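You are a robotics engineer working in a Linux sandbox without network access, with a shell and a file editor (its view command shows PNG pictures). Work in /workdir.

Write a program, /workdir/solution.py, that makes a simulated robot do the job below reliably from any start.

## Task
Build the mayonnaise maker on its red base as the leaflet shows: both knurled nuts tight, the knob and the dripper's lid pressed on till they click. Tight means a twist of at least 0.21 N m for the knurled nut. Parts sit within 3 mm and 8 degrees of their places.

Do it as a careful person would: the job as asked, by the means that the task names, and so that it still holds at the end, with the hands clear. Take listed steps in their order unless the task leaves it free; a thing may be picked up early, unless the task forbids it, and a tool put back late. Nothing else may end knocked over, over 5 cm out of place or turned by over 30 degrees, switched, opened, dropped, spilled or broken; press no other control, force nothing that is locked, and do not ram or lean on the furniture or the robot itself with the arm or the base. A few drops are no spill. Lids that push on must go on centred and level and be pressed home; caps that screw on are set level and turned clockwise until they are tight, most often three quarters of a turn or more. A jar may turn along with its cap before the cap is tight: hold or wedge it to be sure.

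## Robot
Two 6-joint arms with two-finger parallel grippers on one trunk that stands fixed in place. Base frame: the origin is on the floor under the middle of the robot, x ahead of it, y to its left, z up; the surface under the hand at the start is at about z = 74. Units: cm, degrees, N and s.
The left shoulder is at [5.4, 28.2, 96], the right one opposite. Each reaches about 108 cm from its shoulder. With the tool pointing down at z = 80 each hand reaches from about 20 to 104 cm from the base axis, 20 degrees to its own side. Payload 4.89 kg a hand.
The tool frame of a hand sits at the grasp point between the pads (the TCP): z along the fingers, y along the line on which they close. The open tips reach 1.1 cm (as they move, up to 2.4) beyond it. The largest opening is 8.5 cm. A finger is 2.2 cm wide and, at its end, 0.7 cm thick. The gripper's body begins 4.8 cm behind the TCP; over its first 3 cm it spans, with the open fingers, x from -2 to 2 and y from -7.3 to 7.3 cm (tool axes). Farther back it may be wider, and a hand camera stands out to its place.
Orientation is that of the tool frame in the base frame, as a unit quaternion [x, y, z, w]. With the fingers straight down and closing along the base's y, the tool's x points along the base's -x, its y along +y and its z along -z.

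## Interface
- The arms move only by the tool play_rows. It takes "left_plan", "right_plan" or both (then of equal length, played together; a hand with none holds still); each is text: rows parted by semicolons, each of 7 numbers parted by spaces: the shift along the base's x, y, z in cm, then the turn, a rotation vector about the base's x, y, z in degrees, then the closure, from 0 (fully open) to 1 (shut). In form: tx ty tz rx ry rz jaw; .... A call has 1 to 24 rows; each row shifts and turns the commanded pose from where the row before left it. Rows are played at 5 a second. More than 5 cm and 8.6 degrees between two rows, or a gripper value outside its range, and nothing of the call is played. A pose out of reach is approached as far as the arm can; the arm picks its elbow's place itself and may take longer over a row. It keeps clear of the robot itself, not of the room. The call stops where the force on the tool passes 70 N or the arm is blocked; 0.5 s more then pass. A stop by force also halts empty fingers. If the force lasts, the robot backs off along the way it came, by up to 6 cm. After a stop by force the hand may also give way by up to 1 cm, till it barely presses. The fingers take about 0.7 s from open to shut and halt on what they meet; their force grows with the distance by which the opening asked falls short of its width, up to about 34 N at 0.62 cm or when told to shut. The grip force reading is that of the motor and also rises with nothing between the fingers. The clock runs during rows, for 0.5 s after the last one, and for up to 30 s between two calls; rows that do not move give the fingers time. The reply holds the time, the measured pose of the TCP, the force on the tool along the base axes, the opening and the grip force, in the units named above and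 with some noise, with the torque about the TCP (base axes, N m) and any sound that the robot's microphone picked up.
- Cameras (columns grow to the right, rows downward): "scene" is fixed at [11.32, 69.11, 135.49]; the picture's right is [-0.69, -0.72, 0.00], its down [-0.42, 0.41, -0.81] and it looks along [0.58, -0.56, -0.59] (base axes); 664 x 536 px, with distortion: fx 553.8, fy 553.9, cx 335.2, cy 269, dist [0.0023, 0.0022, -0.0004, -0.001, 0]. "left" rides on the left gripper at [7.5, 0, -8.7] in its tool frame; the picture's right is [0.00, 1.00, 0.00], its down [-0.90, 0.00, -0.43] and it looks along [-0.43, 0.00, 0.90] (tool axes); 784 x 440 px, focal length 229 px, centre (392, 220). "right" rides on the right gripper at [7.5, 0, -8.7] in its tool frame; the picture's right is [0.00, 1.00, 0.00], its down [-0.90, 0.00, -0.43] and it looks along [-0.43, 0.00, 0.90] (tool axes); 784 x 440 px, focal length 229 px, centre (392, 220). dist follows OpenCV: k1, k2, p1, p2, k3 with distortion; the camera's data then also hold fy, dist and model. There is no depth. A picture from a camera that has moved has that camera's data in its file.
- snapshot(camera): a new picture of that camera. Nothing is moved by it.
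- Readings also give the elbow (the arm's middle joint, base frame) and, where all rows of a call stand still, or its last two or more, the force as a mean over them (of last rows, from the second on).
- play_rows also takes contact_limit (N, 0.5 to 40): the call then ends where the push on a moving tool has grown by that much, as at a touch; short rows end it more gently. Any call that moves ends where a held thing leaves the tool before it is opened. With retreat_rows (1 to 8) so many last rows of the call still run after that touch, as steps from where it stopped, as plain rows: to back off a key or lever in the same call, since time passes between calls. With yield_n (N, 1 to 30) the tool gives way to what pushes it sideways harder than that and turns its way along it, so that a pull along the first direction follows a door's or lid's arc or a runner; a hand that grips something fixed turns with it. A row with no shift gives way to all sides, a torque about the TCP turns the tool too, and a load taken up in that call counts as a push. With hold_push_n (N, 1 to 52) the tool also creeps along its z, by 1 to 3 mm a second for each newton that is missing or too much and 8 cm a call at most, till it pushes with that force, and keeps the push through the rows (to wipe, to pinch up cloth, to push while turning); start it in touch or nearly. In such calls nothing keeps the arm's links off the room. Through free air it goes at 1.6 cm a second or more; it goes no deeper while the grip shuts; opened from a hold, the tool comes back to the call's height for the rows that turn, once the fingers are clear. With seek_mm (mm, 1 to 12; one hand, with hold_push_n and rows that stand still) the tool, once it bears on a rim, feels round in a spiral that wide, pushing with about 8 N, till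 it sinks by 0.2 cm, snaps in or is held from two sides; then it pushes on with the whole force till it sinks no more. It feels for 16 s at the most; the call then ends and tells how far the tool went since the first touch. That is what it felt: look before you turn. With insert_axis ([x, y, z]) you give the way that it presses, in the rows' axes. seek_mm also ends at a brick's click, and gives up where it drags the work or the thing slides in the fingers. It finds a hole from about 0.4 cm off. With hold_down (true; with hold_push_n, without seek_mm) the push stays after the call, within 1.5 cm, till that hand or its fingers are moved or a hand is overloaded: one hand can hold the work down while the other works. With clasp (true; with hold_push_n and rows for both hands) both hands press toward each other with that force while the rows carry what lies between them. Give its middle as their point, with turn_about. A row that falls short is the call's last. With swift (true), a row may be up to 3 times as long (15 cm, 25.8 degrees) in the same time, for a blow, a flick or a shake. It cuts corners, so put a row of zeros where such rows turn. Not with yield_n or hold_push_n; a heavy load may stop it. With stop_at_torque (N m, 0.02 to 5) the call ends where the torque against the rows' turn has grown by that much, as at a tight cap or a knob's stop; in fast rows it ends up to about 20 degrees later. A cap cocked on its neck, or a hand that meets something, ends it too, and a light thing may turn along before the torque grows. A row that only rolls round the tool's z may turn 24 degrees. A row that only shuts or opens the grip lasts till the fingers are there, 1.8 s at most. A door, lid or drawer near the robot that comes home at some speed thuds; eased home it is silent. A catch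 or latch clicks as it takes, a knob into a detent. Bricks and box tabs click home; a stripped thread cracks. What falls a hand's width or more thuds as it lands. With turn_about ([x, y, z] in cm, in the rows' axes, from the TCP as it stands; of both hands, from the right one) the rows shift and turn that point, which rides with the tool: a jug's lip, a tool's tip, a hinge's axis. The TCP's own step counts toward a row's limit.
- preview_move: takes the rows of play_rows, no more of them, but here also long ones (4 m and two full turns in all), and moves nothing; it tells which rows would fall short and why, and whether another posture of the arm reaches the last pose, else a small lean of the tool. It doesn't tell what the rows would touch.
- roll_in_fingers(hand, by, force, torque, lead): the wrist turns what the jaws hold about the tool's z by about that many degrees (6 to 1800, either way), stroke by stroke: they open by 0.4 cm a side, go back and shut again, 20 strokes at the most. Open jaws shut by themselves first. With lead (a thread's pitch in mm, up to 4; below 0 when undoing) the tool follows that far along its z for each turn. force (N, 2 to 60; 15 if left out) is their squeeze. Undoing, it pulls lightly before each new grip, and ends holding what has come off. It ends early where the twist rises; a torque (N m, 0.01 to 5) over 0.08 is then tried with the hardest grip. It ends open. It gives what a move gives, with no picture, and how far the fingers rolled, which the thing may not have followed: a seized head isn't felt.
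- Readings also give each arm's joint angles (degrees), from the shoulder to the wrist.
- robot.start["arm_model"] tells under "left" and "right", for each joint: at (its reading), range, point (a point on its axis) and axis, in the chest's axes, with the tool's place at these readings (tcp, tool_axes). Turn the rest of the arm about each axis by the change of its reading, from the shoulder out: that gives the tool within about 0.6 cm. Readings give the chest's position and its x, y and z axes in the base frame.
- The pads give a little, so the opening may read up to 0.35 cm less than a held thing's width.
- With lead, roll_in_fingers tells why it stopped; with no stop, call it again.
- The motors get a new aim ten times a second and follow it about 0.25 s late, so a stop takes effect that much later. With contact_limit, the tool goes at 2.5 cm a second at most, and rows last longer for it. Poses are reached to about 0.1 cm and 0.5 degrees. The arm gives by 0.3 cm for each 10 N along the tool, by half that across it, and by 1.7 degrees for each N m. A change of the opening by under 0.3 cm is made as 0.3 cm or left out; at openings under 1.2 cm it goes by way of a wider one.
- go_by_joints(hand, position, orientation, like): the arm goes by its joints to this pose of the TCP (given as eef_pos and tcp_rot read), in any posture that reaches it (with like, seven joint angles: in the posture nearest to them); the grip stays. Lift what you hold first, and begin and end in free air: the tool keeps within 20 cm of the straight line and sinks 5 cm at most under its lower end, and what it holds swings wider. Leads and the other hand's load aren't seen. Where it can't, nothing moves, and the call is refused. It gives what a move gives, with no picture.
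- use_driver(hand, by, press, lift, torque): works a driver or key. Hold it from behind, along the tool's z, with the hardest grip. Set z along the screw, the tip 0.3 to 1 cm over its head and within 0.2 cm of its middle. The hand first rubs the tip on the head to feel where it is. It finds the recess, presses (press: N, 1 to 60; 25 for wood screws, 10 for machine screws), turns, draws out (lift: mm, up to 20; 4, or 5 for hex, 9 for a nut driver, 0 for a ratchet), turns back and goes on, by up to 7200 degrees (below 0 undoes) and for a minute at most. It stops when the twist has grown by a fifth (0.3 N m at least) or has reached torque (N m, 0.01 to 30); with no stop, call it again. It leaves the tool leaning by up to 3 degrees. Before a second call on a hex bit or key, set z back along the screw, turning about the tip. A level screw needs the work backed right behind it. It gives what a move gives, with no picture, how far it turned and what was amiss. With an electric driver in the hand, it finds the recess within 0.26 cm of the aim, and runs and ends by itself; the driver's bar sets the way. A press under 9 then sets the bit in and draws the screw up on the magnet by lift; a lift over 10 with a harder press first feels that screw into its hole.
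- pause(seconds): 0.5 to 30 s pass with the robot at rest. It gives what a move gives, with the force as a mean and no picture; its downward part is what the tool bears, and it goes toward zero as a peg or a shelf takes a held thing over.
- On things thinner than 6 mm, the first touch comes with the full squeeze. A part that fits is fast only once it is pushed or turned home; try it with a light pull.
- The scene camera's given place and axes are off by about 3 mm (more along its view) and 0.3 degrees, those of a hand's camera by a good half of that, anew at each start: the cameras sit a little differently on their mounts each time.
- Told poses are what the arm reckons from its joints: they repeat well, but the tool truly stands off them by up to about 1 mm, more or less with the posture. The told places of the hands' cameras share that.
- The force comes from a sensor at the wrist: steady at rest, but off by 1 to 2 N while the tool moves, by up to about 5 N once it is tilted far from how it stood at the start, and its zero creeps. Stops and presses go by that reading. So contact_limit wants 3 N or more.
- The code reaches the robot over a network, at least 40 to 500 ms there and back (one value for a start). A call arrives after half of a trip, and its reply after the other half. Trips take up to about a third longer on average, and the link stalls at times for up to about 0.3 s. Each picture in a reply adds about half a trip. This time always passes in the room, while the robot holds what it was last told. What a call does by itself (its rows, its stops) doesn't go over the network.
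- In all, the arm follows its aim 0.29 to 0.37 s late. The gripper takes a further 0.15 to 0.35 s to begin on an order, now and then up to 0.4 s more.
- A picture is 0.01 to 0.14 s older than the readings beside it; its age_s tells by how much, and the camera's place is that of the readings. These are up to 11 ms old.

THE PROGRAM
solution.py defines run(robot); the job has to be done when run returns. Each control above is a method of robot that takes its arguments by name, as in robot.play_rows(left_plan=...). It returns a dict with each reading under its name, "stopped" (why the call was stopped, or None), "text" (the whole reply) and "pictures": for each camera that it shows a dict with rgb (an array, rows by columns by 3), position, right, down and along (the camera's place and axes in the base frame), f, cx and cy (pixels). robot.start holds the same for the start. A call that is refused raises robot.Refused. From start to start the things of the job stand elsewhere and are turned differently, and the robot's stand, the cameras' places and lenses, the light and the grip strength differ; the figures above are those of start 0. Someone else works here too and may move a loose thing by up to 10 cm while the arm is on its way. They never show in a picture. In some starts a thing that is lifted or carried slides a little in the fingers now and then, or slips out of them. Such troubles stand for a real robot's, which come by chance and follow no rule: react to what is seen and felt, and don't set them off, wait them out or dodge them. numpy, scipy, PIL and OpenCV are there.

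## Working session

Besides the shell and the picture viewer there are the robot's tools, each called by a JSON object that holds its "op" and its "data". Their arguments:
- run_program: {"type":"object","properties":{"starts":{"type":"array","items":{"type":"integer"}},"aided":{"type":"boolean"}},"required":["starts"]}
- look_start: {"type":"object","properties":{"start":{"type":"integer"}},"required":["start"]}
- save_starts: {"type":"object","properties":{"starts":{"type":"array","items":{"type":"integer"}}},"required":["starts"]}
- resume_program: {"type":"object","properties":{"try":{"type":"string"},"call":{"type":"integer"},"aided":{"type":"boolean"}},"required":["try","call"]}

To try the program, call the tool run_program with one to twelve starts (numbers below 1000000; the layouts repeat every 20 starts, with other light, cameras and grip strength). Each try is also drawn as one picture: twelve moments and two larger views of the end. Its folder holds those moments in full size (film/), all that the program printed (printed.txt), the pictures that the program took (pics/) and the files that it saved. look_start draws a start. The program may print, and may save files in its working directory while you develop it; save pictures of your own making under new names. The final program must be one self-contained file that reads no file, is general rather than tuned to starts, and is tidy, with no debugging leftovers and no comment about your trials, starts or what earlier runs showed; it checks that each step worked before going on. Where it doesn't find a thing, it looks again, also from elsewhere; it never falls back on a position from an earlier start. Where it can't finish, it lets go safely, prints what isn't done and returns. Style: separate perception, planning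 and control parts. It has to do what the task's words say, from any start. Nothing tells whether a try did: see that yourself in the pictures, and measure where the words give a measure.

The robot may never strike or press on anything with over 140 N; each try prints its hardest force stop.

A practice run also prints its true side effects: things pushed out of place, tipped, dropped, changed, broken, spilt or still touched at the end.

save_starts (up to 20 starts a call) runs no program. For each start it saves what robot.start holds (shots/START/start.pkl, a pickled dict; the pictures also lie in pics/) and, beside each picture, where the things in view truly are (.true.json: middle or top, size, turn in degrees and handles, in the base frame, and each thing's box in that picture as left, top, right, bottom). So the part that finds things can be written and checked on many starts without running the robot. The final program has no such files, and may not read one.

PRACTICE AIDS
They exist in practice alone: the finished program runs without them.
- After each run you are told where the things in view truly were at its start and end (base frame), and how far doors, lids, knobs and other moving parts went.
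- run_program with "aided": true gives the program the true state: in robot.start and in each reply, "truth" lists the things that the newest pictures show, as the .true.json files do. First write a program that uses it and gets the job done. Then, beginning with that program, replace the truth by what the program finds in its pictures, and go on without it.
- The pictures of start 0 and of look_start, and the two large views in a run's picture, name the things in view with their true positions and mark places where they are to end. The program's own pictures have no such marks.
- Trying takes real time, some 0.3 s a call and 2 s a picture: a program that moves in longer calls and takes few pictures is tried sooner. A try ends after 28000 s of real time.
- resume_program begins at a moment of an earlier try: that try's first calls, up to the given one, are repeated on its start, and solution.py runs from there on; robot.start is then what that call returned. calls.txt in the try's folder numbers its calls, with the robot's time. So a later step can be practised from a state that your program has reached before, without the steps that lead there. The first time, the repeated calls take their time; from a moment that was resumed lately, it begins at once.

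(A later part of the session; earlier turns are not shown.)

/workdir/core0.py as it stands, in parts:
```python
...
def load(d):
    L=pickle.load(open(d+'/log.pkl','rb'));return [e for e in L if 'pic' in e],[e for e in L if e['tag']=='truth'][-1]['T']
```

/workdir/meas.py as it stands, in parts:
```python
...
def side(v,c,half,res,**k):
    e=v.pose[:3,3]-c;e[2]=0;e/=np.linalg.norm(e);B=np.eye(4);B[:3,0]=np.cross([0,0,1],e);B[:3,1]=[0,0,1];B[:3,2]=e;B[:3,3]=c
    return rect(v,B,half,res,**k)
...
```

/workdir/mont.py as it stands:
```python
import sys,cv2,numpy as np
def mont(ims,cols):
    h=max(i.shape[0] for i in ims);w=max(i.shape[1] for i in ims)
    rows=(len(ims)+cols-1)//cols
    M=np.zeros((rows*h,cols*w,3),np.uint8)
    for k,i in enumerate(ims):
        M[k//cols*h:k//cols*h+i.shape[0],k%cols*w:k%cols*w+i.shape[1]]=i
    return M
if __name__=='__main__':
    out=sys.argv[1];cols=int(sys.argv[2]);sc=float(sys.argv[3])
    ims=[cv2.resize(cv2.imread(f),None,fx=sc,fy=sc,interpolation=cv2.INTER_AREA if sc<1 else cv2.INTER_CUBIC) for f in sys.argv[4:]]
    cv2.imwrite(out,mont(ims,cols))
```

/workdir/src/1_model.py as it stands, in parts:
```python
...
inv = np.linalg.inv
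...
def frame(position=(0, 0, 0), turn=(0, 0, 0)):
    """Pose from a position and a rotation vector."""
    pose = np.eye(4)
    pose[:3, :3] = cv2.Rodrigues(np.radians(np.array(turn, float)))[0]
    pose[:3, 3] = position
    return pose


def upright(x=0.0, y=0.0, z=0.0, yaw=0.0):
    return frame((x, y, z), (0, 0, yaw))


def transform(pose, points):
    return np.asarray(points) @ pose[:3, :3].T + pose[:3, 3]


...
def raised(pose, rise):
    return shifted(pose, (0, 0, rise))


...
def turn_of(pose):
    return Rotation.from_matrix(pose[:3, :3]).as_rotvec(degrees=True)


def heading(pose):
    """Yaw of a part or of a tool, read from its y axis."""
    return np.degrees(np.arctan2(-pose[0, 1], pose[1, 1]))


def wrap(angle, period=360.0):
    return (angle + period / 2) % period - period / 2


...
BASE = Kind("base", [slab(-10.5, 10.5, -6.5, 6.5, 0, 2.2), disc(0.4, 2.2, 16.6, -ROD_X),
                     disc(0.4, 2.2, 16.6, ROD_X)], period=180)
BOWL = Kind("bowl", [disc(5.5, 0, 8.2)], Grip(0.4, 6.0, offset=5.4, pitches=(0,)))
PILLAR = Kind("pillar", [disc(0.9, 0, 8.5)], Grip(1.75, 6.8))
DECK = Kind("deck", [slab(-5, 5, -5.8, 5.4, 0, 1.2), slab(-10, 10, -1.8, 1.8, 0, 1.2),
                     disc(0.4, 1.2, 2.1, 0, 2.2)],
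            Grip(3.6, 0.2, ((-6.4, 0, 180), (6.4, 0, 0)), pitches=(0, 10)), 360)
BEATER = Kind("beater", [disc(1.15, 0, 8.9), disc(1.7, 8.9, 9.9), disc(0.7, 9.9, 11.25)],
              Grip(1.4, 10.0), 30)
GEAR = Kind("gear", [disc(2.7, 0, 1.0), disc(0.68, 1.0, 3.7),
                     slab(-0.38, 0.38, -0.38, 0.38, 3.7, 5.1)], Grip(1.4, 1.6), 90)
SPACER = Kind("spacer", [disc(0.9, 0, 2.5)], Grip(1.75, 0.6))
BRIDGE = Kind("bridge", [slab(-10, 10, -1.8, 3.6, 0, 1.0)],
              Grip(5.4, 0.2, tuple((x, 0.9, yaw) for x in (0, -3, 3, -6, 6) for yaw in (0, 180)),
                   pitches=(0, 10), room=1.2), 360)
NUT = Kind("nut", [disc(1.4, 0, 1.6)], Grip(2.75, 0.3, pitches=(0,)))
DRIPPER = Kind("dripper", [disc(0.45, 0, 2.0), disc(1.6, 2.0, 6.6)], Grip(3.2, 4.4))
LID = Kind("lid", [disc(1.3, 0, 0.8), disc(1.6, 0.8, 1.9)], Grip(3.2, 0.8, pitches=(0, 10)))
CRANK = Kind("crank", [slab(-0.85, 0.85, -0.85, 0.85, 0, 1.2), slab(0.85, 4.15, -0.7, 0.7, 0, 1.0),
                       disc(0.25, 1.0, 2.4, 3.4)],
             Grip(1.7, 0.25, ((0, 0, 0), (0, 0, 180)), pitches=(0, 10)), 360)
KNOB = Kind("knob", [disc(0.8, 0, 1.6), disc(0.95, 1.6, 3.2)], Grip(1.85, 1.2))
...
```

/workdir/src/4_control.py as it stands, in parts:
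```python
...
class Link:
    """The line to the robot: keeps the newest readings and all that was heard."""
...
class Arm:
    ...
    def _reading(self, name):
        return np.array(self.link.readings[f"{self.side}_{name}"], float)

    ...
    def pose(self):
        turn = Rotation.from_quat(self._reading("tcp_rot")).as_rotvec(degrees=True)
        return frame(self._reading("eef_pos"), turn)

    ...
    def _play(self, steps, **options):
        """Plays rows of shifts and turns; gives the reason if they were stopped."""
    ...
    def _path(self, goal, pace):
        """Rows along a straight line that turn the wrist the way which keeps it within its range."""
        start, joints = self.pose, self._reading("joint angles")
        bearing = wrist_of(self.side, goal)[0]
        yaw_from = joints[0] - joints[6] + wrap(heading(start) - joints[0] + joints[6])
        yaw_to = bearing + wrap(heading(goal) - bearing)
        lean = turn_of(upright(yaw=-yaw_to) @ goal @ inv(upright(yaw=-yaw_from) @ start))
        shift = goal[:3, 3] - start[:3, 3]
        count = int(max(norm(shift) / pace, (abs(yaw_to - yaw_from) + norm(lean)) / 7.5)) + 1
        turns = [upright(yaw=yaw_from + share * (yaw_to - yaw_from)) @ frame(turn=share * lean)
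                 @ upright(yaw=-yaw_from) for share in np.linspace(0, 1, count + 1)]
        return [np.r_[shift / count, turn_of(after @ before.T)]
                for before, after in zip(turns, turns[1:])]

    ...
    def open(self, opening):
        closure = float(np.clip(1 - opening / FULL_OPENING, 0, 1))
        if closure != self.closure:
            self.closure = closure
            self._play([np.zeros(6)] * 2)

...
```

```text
truly, at the end (base frame, cm): mixer base middle [63.3, 13.1, 82.3], turned -88.0 degrees; mixing bowl middle [63.3, 13.2, 79.7], turned -132.0 degrees; gear deck middle [55.6, 37.6, 75.0], turned -92.0 degrees; geared beater middle [91.0, -3.6, 80.8], turned -94.0 degrees; geared beater middle [90.6, -9.6, 80.8], turned -94.0 degrees; drive gear middle [46.9, 3.7, 76.5], turned -79.0 degrees; top bridge middle [75.3, 8.7, 74.5], turned -90.0 degrees; crank arm middle [54.8, -11.7, 75.2], turned -50.0 degrees; oil dripper middle [90.3, -15.1, 85.3], turned -94.0 degrees; tall pillar middle [63.0, 21.5, 80.4], turned -11.0 degrees; short spacer middle [71.2, -8.8, 76.4], turned -83.0 degrees; tall pillar middle [63.6, 4.6, 80.4], turned -43.0 degrees; short spacer middle [71.9, -13.8, 76.4], turned -83.0 degrees; crank knob middle [54.5, -21.3, 75.6], turned -106.0 degrees; dripper lid middle [74.3, 28.2, 74.9], turned -121.0 degrees; knurled nut middle [66.6, -12.0, 76.0], turned -83.0 degrees
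cal unreachable right (-3, 10, 106)
['base', 'bowl', 'deck', 'beater', 'beater', 'gear', 'bridge', 'crank', 'dripper', 'pillar', 'spacer', 'pillar', 'spacer', 'knob', 'lid', 'nut']
== bowl left t 74.4 pitch 0 yaw -4 -> -28 at 
MOVED at hover bowl [74.  37.9 74. ] {'name': 'mixing bowl', 'centre': [68.4, 42.0, 78.1], 'size': [11.2, 11.0, 8.2], 'yaw': -94.0, 'tilt': 0, 'foot_top_z': [74.0, 82.2]}
== bowl left t 85.7 pitch 0 yaw 11 -> -28 at 
  foot 0.12
  done [-0.1  0.   0. ] yaw -44 tilt 0
== pillar right t 132.6 pitch 20 yaw 7 -> 77 at 
  foot 0.01
  done [ 0.09 -0.01 -0.05] yaw 77 tilt 0
== pillar right t 187.1 pitch 20 yaw 7 -> 47 at 
  foot -0.01
  done [ 0.01  0.   -0.05] yaw 45 tilt 0
== deck left t 250.1 pitch 0 yaw -92 -> -88 at 
SETBACK the left hand did not get to where it was sent t_width: 3.16
right_finger_force: 0.0
right_joint angles: [-26.7, -20.1, 0.0, 124.5, 104.6, 89.8, -26.8]
right_elbow: [-6.7, -34.8, 135.88]
left joints allow a turn about the tool's z of: [0.0, -350.0]
chest position: [0.01, 0.0, 95.99]
chest axes: [[1.0, 0.0, 0.0], [0.0, 1.0, 0.0], [0.0, 0.0, 1.0]] []
[]
the left hand did not get to where it was sent
heard []

start 31: the program ran to its end; ended at 326 s after 202 calls; force stops 0; side effects: sw deck is still touched; picture: runs/013_start31/film.png
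truly, at the start (base frame, cm): mixer base middle [64.4, 12.1, 82.3], turned -102.0 degrees; mixing bowl middle [73.5, 37.9, 78.1], turned -100.0 degrees; gear deck middle [51.4, 37.3, 75.0], turned -65.0 degrees; geared beater middle [81.5, -8.5, 80.8], turned -94.0 degrees; geared beater middle [81.1, -14.5, 80.8], turned -94.0 degrees; drive gear middle [48.5, 0.3, 76.5], turned -62.0 degrees; top bridge middle [79.0, 14.3, 74.5], turned -95.0 degrees; crank arm middle [47.8, -7.8, 75.2], turned -104.0 degrees; oil dripper middle [80.8, -20.0, 85.3], turned -94.0 degrees; tall pillar middle [72.9, -14.5, 79.4], turned -93.0 degrees; short spacer middle [73.4, -4.5, 76.4], turned -93.0 degrees; tall pillar middle [72.6, -19.5, 79.4], turned -93.0 degrees; short spacer middle [73.2, -9.5, 76.4], turned -93.0 degrees; crank knob middle [60.2, -11.9, 75.6], turned -126.0 degrees; dripper lid middle [70.1, 27.4, 74.9], turned -94.0 degrees; knurled nut middle [68.3, -6.7, 76.0], turned -93.0 degrees
truly, at the end (base frame, cm): mixer base middle [64.3, 12.1, 82.3], turned -103.0 degrees; mixing bowl middle [64.3, 12.2, 79.7], turned -148.0 degrees; gear deck middle [76.0, 1.4, 95.3], turned 163.0 degrees; geared beater middle [81.5, -8.5, 80.8], turned -94.0 degrees; geared beater middle [81.1, -14.5, 80.8], turned -94.0 degrees; drive gear middle [48.5, 0.3, 76.5], turned -62.0 degrees; top bridge middle [79.0, 14.3, 74.5], turned -95.0 degrees; crank arm middle [47.8, -7.8, 75.2], turned -104.0 degrees; oil dripper middle [80.8, -20.0, 85.3], turned -94.0 degrees; tall pillar middle [66.1, 20.4, 80.4], turned -62.0 degrees; short spacer middle [73.4, -4.5, 76.4], turned -93.0 degrees; tall pillar middle [62.4, 3.8, 80.4], turned -67.0 degrees; short spacer middle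 [73.2, -9.5, 76.4], turned -93.0 degrees; crank knob middle [60.2, -11.9, 75.6], turned -126.0 degrees; dripper lid middle [70.1, 27.4, 74.9], turned -94.0 degrees; knurled nut middle [68.3, -6.7, 76.0], turned -93.0 degrees
cal unreachable right (-3, 10, 106)
['base', 'bowl', 'deck', 'beater', 'beater', 'gear', 'bridge', 'crank', 'dripper', 'pillar', 'spacer', 'pillar', 'spacer', 'knob', 'lid', 'nut']
== bowl left t 74.7 pitch 0 yaw 5 -> -42 at 
  foot -0.00
  done [-0.  0.  0.] yaw -45 tilt 0
== pillar right t 122.3 pitch 20 yaw 12 -> 48 at 
  foot 0.00
  done [ 0.01  0.03 -0.05] yaw 41 tilt 0
== pillar right t 177.1 pitch 20 yaw 12 -> 48 at 
  STUCK pillar 3.66 above [ 0.7 -1.2  0. ]
  STUCK pillar 3.98 above [ 0.8 -0.2 -1.2]
  STUCK pillar 3.89 above [ 6.6 -0.3 -1.7]
  STUCK pillar 4.15 above [ 3.3  2.  -1.7]
  STUCK pillar 4.05 above [-1.3 -2.3 -0.9]
  foot 4.05
  done [ 0.03 -0.23 -0.05] yaw 35 tilt 0
== deck left t 276.2 pitch 0 yaw -65 -> -102 at 
SETBACK the left hand did not get to where it was sent idth: 3.18
right_finger_force: 0.0
right_joint angles: [-26.6, -19.9, 0.0, 124.4, 104.4, 90.0, -27.1]
right_elbow: [-6.6, -34.93, 135.99]
left joints allow a turn about the tool's z of: [0.0, -350.0]
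chest position: [-0.01, -0.0, 96.01]
chest axes: [[1.0, 0.0, 0.0], [0.0, 1.0, 0.0], [0.0, 0.0, 1.0]] []
[]
the left hand did not get to where it was sent
heard []

start 32: the program ran to its end; ended at 530 s after 371 calls; force stops 0; side effects: none; picture: runs/013_start32/film.png
truly, at the start (base frame, cm): mixer base middle [65.4, 12.5, 82.3], turned -95.0 degrees; mixing bowl middle [73.1, 42.1, 78.1], turned -104.0 degrees; gear deck middle [52.1, 38.0, 75.0], turned -106.0 degrees; geared beater middle [80.1, -8.2, 80.8], turned -92.0 degrees; geared beater middle [79.9, -14.2, 80.8], turned -92.0 degrees; drive gear middle [48.6, 3.8, 76.5], turned -56.0 degrees; top bridge middle [79.5, 7.6, 74.5], turned -91.0 degrees; crank arm middle [48.5, -11.7, 75.2], turned -53.0 degrees; oil dripper middle [79.8, -19.7, 85.3], turned -92.0 degrees; tall pillar middle [70.1, -16.2, 79.4], turned -80.0 degrees; short spacer middle [68.4, -6.3, 76.4], turned -80.0 degrees; tall pillar middle [70.9, -21.1, 79.4], turned -80.0 degrees; short spacer middle [69.2, -11.3, 76.4], turned -80.0 degrees; crank knob middle [54.6, -11.1, 75.6], turned -82.0 degrees; dripper lid middle [73.4, 32.0, 74.9], turned -86.0 degrees; knurled nut middle [63.9, -9.7, 76.0], turned -80.0 degrees
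truly, at the end (base frame, cm): mixer base middle [65.4, 12.5, 82.3], turned -95.0 degrees; mixing bowl middle [65.4, 12.6, 79.7], turned -139.0 degrees; gear deck middle [65.1, 12.5, 85.7], turned -95.0 degrees; geared beater middle [64.3, 14.9, 82.7], turned -63.0 degrees; geared beater middle [63.9, 10.5, 82.7], turned -64.0 degrees; drive gear middle [67.5, 12.3, 88.4], turned -1.0 degrees; top bridge middle [79.5, 7.6, 74.5], turned -91.0 degrees; crank arm middle [48.5, -11.7, 75.2], turned -53.0 degrees; oil dripper middle [79.8, -19.7, 85.3], turned -92.0 degrees; short spacer middle [66.2, 21.0, 87.1], turned -50.0 degrees; tall pillar middle [64.7, 4.0, 80.4], turned -35.0 degrees; short spacer middle [64.7, 4.0, 87.1], turned -65.0 degrees; crank knob middle [54.6, -11.1, 75.6], turned -82.0 degrees; dripper lid middle [73.4, 32.0, 74.9], turned -86.0 degrees; knurled nut middle [63.9, -9.6, 76.0], turned -80.0 degrees; knurled nut middle [65.2, -17.5, 76.0], turned -80.0 degrees
cal unreachable right (-3, 10, 106)
['base', 'bowl', 'deck', 'beater', 'beater', 'gear', 'bridge', 'crank', 'dripper', 'pillar', 'spacer', 'pillar', 'spacer', 'knob', 'lid', 'nut']
== bowl left t 65.5 pitch 0 yaw 1 -> -35 at 
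  foot 0.05
  done [0. 0. 0.] yaw -45 tilt 0
== pillar right t 104.6 pitch 20 yaw 10 -> 55 at 
  STUCK pillar 3.73 above [ 1.4  0.7 -2.2]
  STUCK pillar 3.99 above [-3.   1.7 -2.4]
  STUCK pillar 3.18 above [ 0.2 -0.3 -1.6]
  STUCK pillar 3.62 above [ 2.5  2.7 -2.3]
  STUCK pillar 1.73 above [-0.2  0.7 -1.6]
  foot 1.73
  done [-0.03 -0.04 -0.05] yaw 59 tilt 0
== pillar right t 181.8 pitch 20 yaw 10 -> 55 at 
  STUCK pillar 4.23 above [ 0.8  0.5 -1.6]
  foot -0.02
  done [ 0.03  0.04 -0.05] yaw 60 tilt 0
== deck left t 243.1 pitch 0 yaw 74 -> 85 at 
  foot 0.04
  done [ 0.03 -0.1  -0.05] yaw 0 tilt 0
== beater right t 287.6 pitch 10 yaw 13 -> 40 at 
  SLIP target beater tool [ 0.06 -0.05  0.32] world [ 0.03 -0.04 -0.33] tilt 0 yaw -0.008866659272342758 w 1.35 []
  foot 0.12
  done [-0.02  0.    0.12] yaw 30 tilt 0
== beater right t 328.2 pitch 0 yaw 43 -> 70 at 
  foot 0.13
  done [-0.01  0.09  0.12] yaw 30 tilt 0
== gear left t 377.0 pitch 0 yaw -41 -> 10 at 
  wiggle 4 0.08005134227163069
  foot 0.08
  done [-0.01  0.01  0.  ] yaw 94 tilt 0
== spacer left t 412.4 pitch 0 yaw -35 -> -5 at 
  foot 0.05
  done [-0.04  0.06 -0.05] yaw 45 tilt 0
== spacer right t 458.1 pitch 0 yaw 10 -> 25 at 
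  foot -0.00
  done [ 0.03  0.04 -0.05] yaw 30 tilt 0
== bridge left t 503.0 pitch 0 yaw -91 -> -95 at [-0.   0.9]
SETBACK the left hand did not get to where it was sent width: 3.17
right_finger_force: 0.0
right_joint angles: [-26.3, -19.8, 0.0, 124.2, 104.5, 90.3, -26.8]
right_elbow: [-6.6, -35.0, 136.0]
left joints allow a turn about the tool's z of: [0.0, -350.0]
chest position: [-0.01, -0.02, 96.02]
chest axes: [[1.0, 0.0, 0.0], [0.0, 1.0, 0.0], [0.0, 0.0, 1.0]] []
[]
the left hand did not get to where it was sent
heard []
```

```bash
cd /workdir; python - <<'EOF'
s=open('src/4_control.py').read()
s=s.replace('''        yaw_from = joints[0] - joints[6] + wrap(heading(start) - joints[0] + joints[6])
''','''        wound = (joints[0] - joints[6]) * (1 if self.side == "right" else -1)
        yaw_from = wound + wrap(heading(start) - wound)
''')
open('src/4_control.py','w').write(s)
import pickle
L=pickle.load(open('runs/013_start31/log.pkl','rb'))
print([(e['tag'],e['t']) for e in L if e.get('step')==2][:9])
EOF
awk '$2>200 && $2<235' runs/013_start31/calls.txt | tr '\n' ';'
```

```text
[('above', 183.8), ('hover', 191.0), ('around', 193.7), ('gripped', 195.9), ('lifted', 200.4), ('target', 203.8), ('over', 207.6), ('stuck', 222.7), ('backed', 224.5)]
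115 200.4 s play_rows;116 200.7 s snapshot;117 203.8 s play_rows;118 204.1 s snapshot;119 206.1 s play_rows;120 207.6 s play_rows;121 207.9 s snapshot;122 209.6 s play_rows;123 211.2 s play_rows;124 212.8 s play_rows;125 218.5 s play_rows;126 222.7 s play_rows;127 223.0 s snapshot;128 224.5 s play_rows;129 224.8 s snapshot;130 226.5 s play_rows;131 228.0 s play_rows;132 229.7 s play_rows;133 229.9 s snapshot;134 231.4 s play_rows;135 231.7 s snapshot;136 233.4 s play_rows;137 234.9 s play_rows;
```

```bash
cd /workdir; cat src/1_model.py src/3_plan.py src/4_control.py > solution.py; cat >> solution.py <<'EOF'
np.set_printoptions(suppress=True,precision=2,linewidth=200)
def run(robot):
    link=Link(robot);A=Arm(link,'right');A.closure=1.0
    def say(t): print(t,A.pose[:3,3],turn_of(A.pose@inv(p0)),A._reading('contact_force'),A._reading('wrist_torque'),(link.readings['stopped'] or '')[:50])
    p0=A.pose;say('start');A._play([np.zeros(6)]*3);say('still')
    for i in range(15):
        A._play(A._path(raised(A.pose,-1),.34)+[np.zeros(6)]*2,**({} if i<7 else dict(yield_n=1.5)),contact_limit=12);say(i)
EOF
```

```text
(no output)
```

{"op": "resume_program", "data": {"try": "013_start31", "call": 124}}

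```text
start 31: the program ran to its end; ended at 244 s after 16 calls; force stops 0; side effects: sw pillar1 is still touched; picture: runs/014_start31/film.png
truly, at the start (base frame, cm): mixer base middle [64.4, 12.1, 82.3], turned -102.0 degrees; mixing bowl middle [73.5, 37.9, 78.1], turned -100.0 degrees; gear deck middle [51.4, 37.3, 75.0], turned -65.0 degrees; geared beater middle [81.5, -8.5, 80.8], turned -94.0 degrees; geared beater middle [81.1, -14.5, 80.8], turned -94.0 degrees; drive gear middle [48.5, 0.3, 76.5], turned -62.0 degrees; top bridge middle [79.0, 14.3, 74.5], turned -95.0 degrees; crank arm middle [47.8, -7.8, 75.2], turned -104.0 degrees; oil dripper middle [80.8, -20.0, 85.3], turned -94.0 degrees; tall pillar middle [72.9, -14.5, 79.4], turned -93.0 degrees; short spacer middle [73.4, -4.5, 76.4], turned -93.0 degrees; tall pillar middle [72.6, -19.5, 79.4], turned -93.0 degrees; short spacer middle [73.2, -9.5, 76.4], turned -93.0 degrees; crank knob middle [60.2, -11.9, 75.6], turned -126.0 degrees; dripper lid middle [70.1, 27.4, 74.9], turned -94.0 degrees; knurled nut middle [68.3, -6.7, 76.0], turned -93.0 degrees
truly, at the end (base frame, cm): mixer base middle [64.4, 12.1, 82.3], turned -102.0 degrees; mixing bowl middle [64.4, 12.1, 79.7], turned -147.0 degrees; gear deck middle [51.4, 37.3, 75.0], turned -65.0 degrees; geared beater middle [81.5, -8.5, 80.8], turned -94.0 degrees; geared beater middle [81.1, -14.5, 80.8], turned -94.0 degrees; drive gear middle [48.5, 0.3, 76.5], turned -62.0 degrees; top bridge middle [79.0, 14.3, 74.5], turned -95.0 degrees; crank arm middle [47.8, -7.8, 75.2], turned -104.0 degrees; oil dripper middle [80.8, -20.0, 85.3], turned -94.0 degrees; tall pillar middle [66.2,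 20.4, 80.4], turned -61.0 degrees; short spacer middle [73.4, -4.5, 76.4], turned -93.0 degrees; tall pillar middle [62.7, 3.7, 80.7], turned -62.0 degrees; short spacer middle [73.2, -9.5, 76.4], turned -93.0 degrees; crank knob middle [60.2, -11.9, 75.6], turned -126.0 degrees; dripper lid middle [70.1, 27.4, 74.9], turned -94.0 degrees; knurled nut middle [68.3, -6.7, 76.0], turned -93.0 degrees
start [ 62.08   3.21 100.64] [-0.  0. -0.] [ 0.1 -0.8 -0.1] [0.07 0.05 0.1 ] 
still [ 62.07   3.21 100.65] [ 0.05 -0.1  -0.01] [ 0.4 -0.9  0.2] [0.06 0.1  0.11] 
0 [62.07  3.19 99.65] [-0.  0. -0.] [-0.1 -1.   0.3] [0.08 0.04 0.1 ] 
1 [62.08  3.21 98.6 ] [-0.  0. -0.] [ 0.  -1.7  0.5] [0.15 0.07 0.12] 
2 [62.08  3.23 97.63] [-0.  0. -0.] [ 0.8 -0.9 -0.3] [0.08 0.14 0.11] 
3 [62.1   3.22 96.65] [ 0.05 -0.1  -0.01] [ 0.2 -1.2 -0.5] [0.15 0.05 0.11] 
4 [62.11  3.23 95.65] [-0.1  -0.05 -0.02] [ 0.  -1.3  0.1] [0.14 0.03 0.1 ] 
5 [62.16  3.2  94.63] [-0.1  -0.05 -0.02] [ 0.6 -1.5 -0.3] [0.18 0.11 0.12] 
6 [62.12  3.19 93.67] [ 0.05 -0.1  -0.01] [ 0.6 -1.3  0.2] [0.16 0.08 0.15] 
7 [62.14  3.21 92.72] [ 0.05 -0.1  -0.01] [ 0.2 -1.7  0.4] [0.21 0.07 0.16] 
8 [62.14  3.22 91.69] [-0.  0. -0.] [ 0.6 -1.2 -0.4] [0.16 0.09 0.13] 
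9 [62.13  3.24 90.75] [ 0.05 -0.1  -0.01] [ 0.9 -1.  -0.2] [0.14 0.1  0.12] 
10 [62.12  3.24 89.72] [-0.  0. -0.] [ 0.4 -1.2  0.1] [0.13 0.09 0.11] 
11 [62.14  3.26 88.76] [-0.  0. -0.] [ 0.5 -1.4  0.6] [0.13 0.12 0.13] 
12 [62.14  3.25 87.79] [-0.  0. -0.] [ 0.6 -1.7 -0.4] [0.2  0.12 0.15] 
13 [62.19  3.23 86.8 ] [ 0.05 -0.1  -0.01] [-0.1 -0.2  0.3] [0.21 0.05 0.13] 
14 [62.16  3.21 85.8 ] [-0.  0. -0.] [ 0.5 -0.9  0.1] [0.09 0.11 0.12]
```

```bash
cd /workdir; cat > ds.py <<'EOF'
import pickle,glob,cv2,numpy as np
exec(open('src/1_model.py').read())
NAMES={'mixer base':BASE,'mixing bowl':BOWL,'gear deck':DECK,'geared beater':BEATER,'drive gear':GEAR,'top bridge':BRIDGE,'crank arm':CRANK,'oil dripper':DRIPPER,'tall pillar':PILLAR,'short spacer':SPACER,'crank knob':KNOB,'dripper lid':LID,'knurled nut':NUT}
MID={'deck':(0,-.2),'bridge':(0,.9),'crank':(1.65,0)}
np.set_printoptions(suppress=True,precision=2,linewidth=200)
def tpose(t):
    k=NAMES[t['name']];m=MID.get(k.name,(0,0))
    return upright(*t['centre'][:2],t['foot_top_z'][0] if t['tilt']<1 else t['centre'][2]-k.height/2,t['yaw'])@frame((-m[0],-m[1],0))
def things(e): return [(NAMES[t['name']],tpose(t)) for t in e['truth'] if t['name'] in NAMES]
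def load(d):
    return pickle.load(open(d+'/log.pkl','rb'))
def pic(e): return dict(e['pic'],rgb=cv2.imdecode(e['png'],1))
EOF
cat > col.py <<'EOF'
from ds import *
import collections
PT={'base':[(7,4,2.2),(-7,-4,2.2)],'deck':[(3.5,3.5,1.2),(-3.5,-4,1.2)],'beater':[(0,0,11.25)],'gear':[(1.5,0,1),(-1.5,0,1)],'bridge':[(4,1,1),(-4,1,1)],'crank':[(2,0,1)],'dripper':[(0,0,4.5)],'pillar':[(.7,0,8.5),(-.7,0,8.5)],'spacer':[(0,0,1.8)],'knob':[(0,0,3.2)],'lid':[(0,0,1.9)],'nut':[(1,0,1.6),(-1,0,1.6)],'bowl':[(0,0,6)]}
S=collections.defaultdict(list)
for d in sorted(glob.glob('runs/013_*')):
    L=load(d)
    for side in('left','right'):
        E=[e for e in L if e['side']==side and e['tag'] in('survey','cal')];tab=[];loc=collections.defaultdict(list)
        for e in E:
            p=pic(e);im=p['rgb'].astype(float);A=np.array([p['right'],p['down'],p['along']])
            def at(P):
                q=A@(P-p['position']);u,v=(q[:2]/q[2]*p['f']+[p['cx'],p['cy']]).astype(int)
                return im[v,u] if q[2]>0 and 0<=u<784 and 0<=v<240 and abs(q[0]/q[2])<1.2 else None
            for P in[(50,18,74),(45,15,74),(66,28,74),(55,-2,74),(55,22,74),(60,-22,74)]:
                c=at(np.array(P,float))
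                if c is not None: tab.append(c)
            for k,q in things(e):
                for x in PT[k.name]:
                    c=at(transform(q,x))
                    if c is not None: loc[k.name].append(c)
                if k is NUT:
                    c=at(transform(q,(4,0,0)))
                    if c is not None: loc['wood'].append(c)
        t=np.median(tab,0);print(d[-2:],side[0],t,end=' | ')
        loc['table']=tab
        for k,v in loc.items():
            v=np.log((np.array(v)+1)/t);S[k]+=list(np.c_[v[:,0]-v[:,1],v[:,2]-v[:,1],np.log((np.exp(v)*t).mean(1)/t.mean())])
print()
for k,v in S.items(): print('%-8s'%k,len(v),*[np.percentile(np.array(v)[:,i],[5,25,50,75,95]) for i in range(3)])
EOF
python col.py; python -c "
from ds import *
from mont import mont
ims=[]
for s in (23,27,28,31):
    L=load('runs/013_start%d'%s);E=[e for e in L if e['tag']=='survey']
    ims+=[cv2.resize(pic(E[i])['rgb'][...,::-1],None,fx=.75,fy=.75,interpolation=cv2.INTER_AREA) for i in (1,3,5)]
cv2.imwrite('v/a.png',mont(ims,3))"
```

```text
21 l [73. 96. 90.] | 21 r [ 77.5 100.5  97. ] | 22 l [67.5 91.5 90.5] | 22 r [68.  86.5 83. ] | 23 l [ 80. 103.  98.] | 23 r [ 79. 104. 101.] | 24 l [52. 74. 76.] | 24 r [49. 69. 70.] | 25 l [66. 83. 83.] | 25 r [66. 86. 91.] | 26 l [67.5 98.  99.5] | 26 r [61.5 86.5 83. ] | 27 l [ 79.5 106.5 106. ] | 27 r [74.5 99.  99.5] | 28 l [72.5 91.5 88.5] | 28 r [59.5 74.  73. ] | 29 l [67. 86. 84.] | 29 r [68. 91. 91.] | 30 l [75.  98.5 90.5] | 30 r [ 76.5 102.   94.5] | 31 l [57. 78. 76.] | 31 r [54.  75.5 76. ] | 32 l [53. 76. 81.] | 32 r [58.  80.  80.5] | 
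base     426 [1.27 1.38 1.44 1.48 1.56] [-0.08 -0.04 -0.02 -0.    0.03] [-0.53 -0.43 -0.33 -0.24 -0.11]
deck     208 [0.23 0.27 0.31 0.33 0.34] [-0.03 -0.01 -0.    0.01  0.02] [0.54 0.59 0.63 0.68 0.75]
gear     191 [-0.29 -0.16 -0.06  0.04  0.23] [0.06 0.5  0.57 0.62 0.67] [-0.24 -0.17 -0.08 -0.01  0.14]
wood     148 [0.42 0.46 0.5  0.52 0.54] [-0.35 -0.33 -0.32 -0.31 -0.29] [0.28 0.33 0.38 0.43 0.49]
bowl     106 [0.22 0.26 0.29 0.31 0.33] [-0.02  0.01  0.02  0.04  0.06] [-0.9  -0.77 -0.68 -0.55 -0.09]
bridge   364 [1.22 1.28 1.32 1.36 1.44] [-0.07 -0.04 -0.02 -0.    0.02] [-0.46 -0.38 -0.32 -0.26 -0.17]
spacer   282 [0.26 0.32 0.4  0.5  0.68] [-0.67 -0.19 -0.05  0.02  0.08] [-3.04 -1.55 -1.09 -0.85 -0.59]
lid      149 [0.24 0.29 0.32 0.33 0.34] [-0.03 -0.01 -0.01  0.    0.01] [0.54 0.6  0.64 0.69 0.77]
crank    86 [0.22 0.26 0.3  0.31 0.32] [0.01 0.02 0.03 0.04 0.06] [0.28 0.39 0.49 0.6  0.77]
nut      304 [0.24 0.29 0.31 0.35 0.48] [-0.2  -0.03  0.01  0.03  0.04] [0.18 0.31 0.36 0.42 0.52]
pillar   341 [-0.01  0.16  0.27  0.32  0.39] [-0.09  0.    0.01  0.03  0.05] [-1.11  0.05  0.24  0.41  0.59]
table    833 [-0.09 -0.04 -0.01  0.02  1.18] [-0.03 -0.01  0.    0.01  0.03] [-0.45 -0.14  0.01  0.12  0.25]
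knob     69 [0.11 0.23 0.27 0.3  0.35] [0.02 0.04 0.05 0.07 0.09] [-1.02 -0.84 -0.7  -0.57 -0.21]
beater   61 [0.45 0.49 0.52 0.54 0.56] [-1.6  -1.43 -1.25 -1.01 -0.75] [0.12 0.17 0.25 0.3  0.36]
dripper  35 [-0.92 -0.61 -0.56 -0.49 -0.23] [-1.12 -0.79 -0.73 -0.69 -0.47] [-3.87 -1.64 -0.53 -0.44 -0.27]
```

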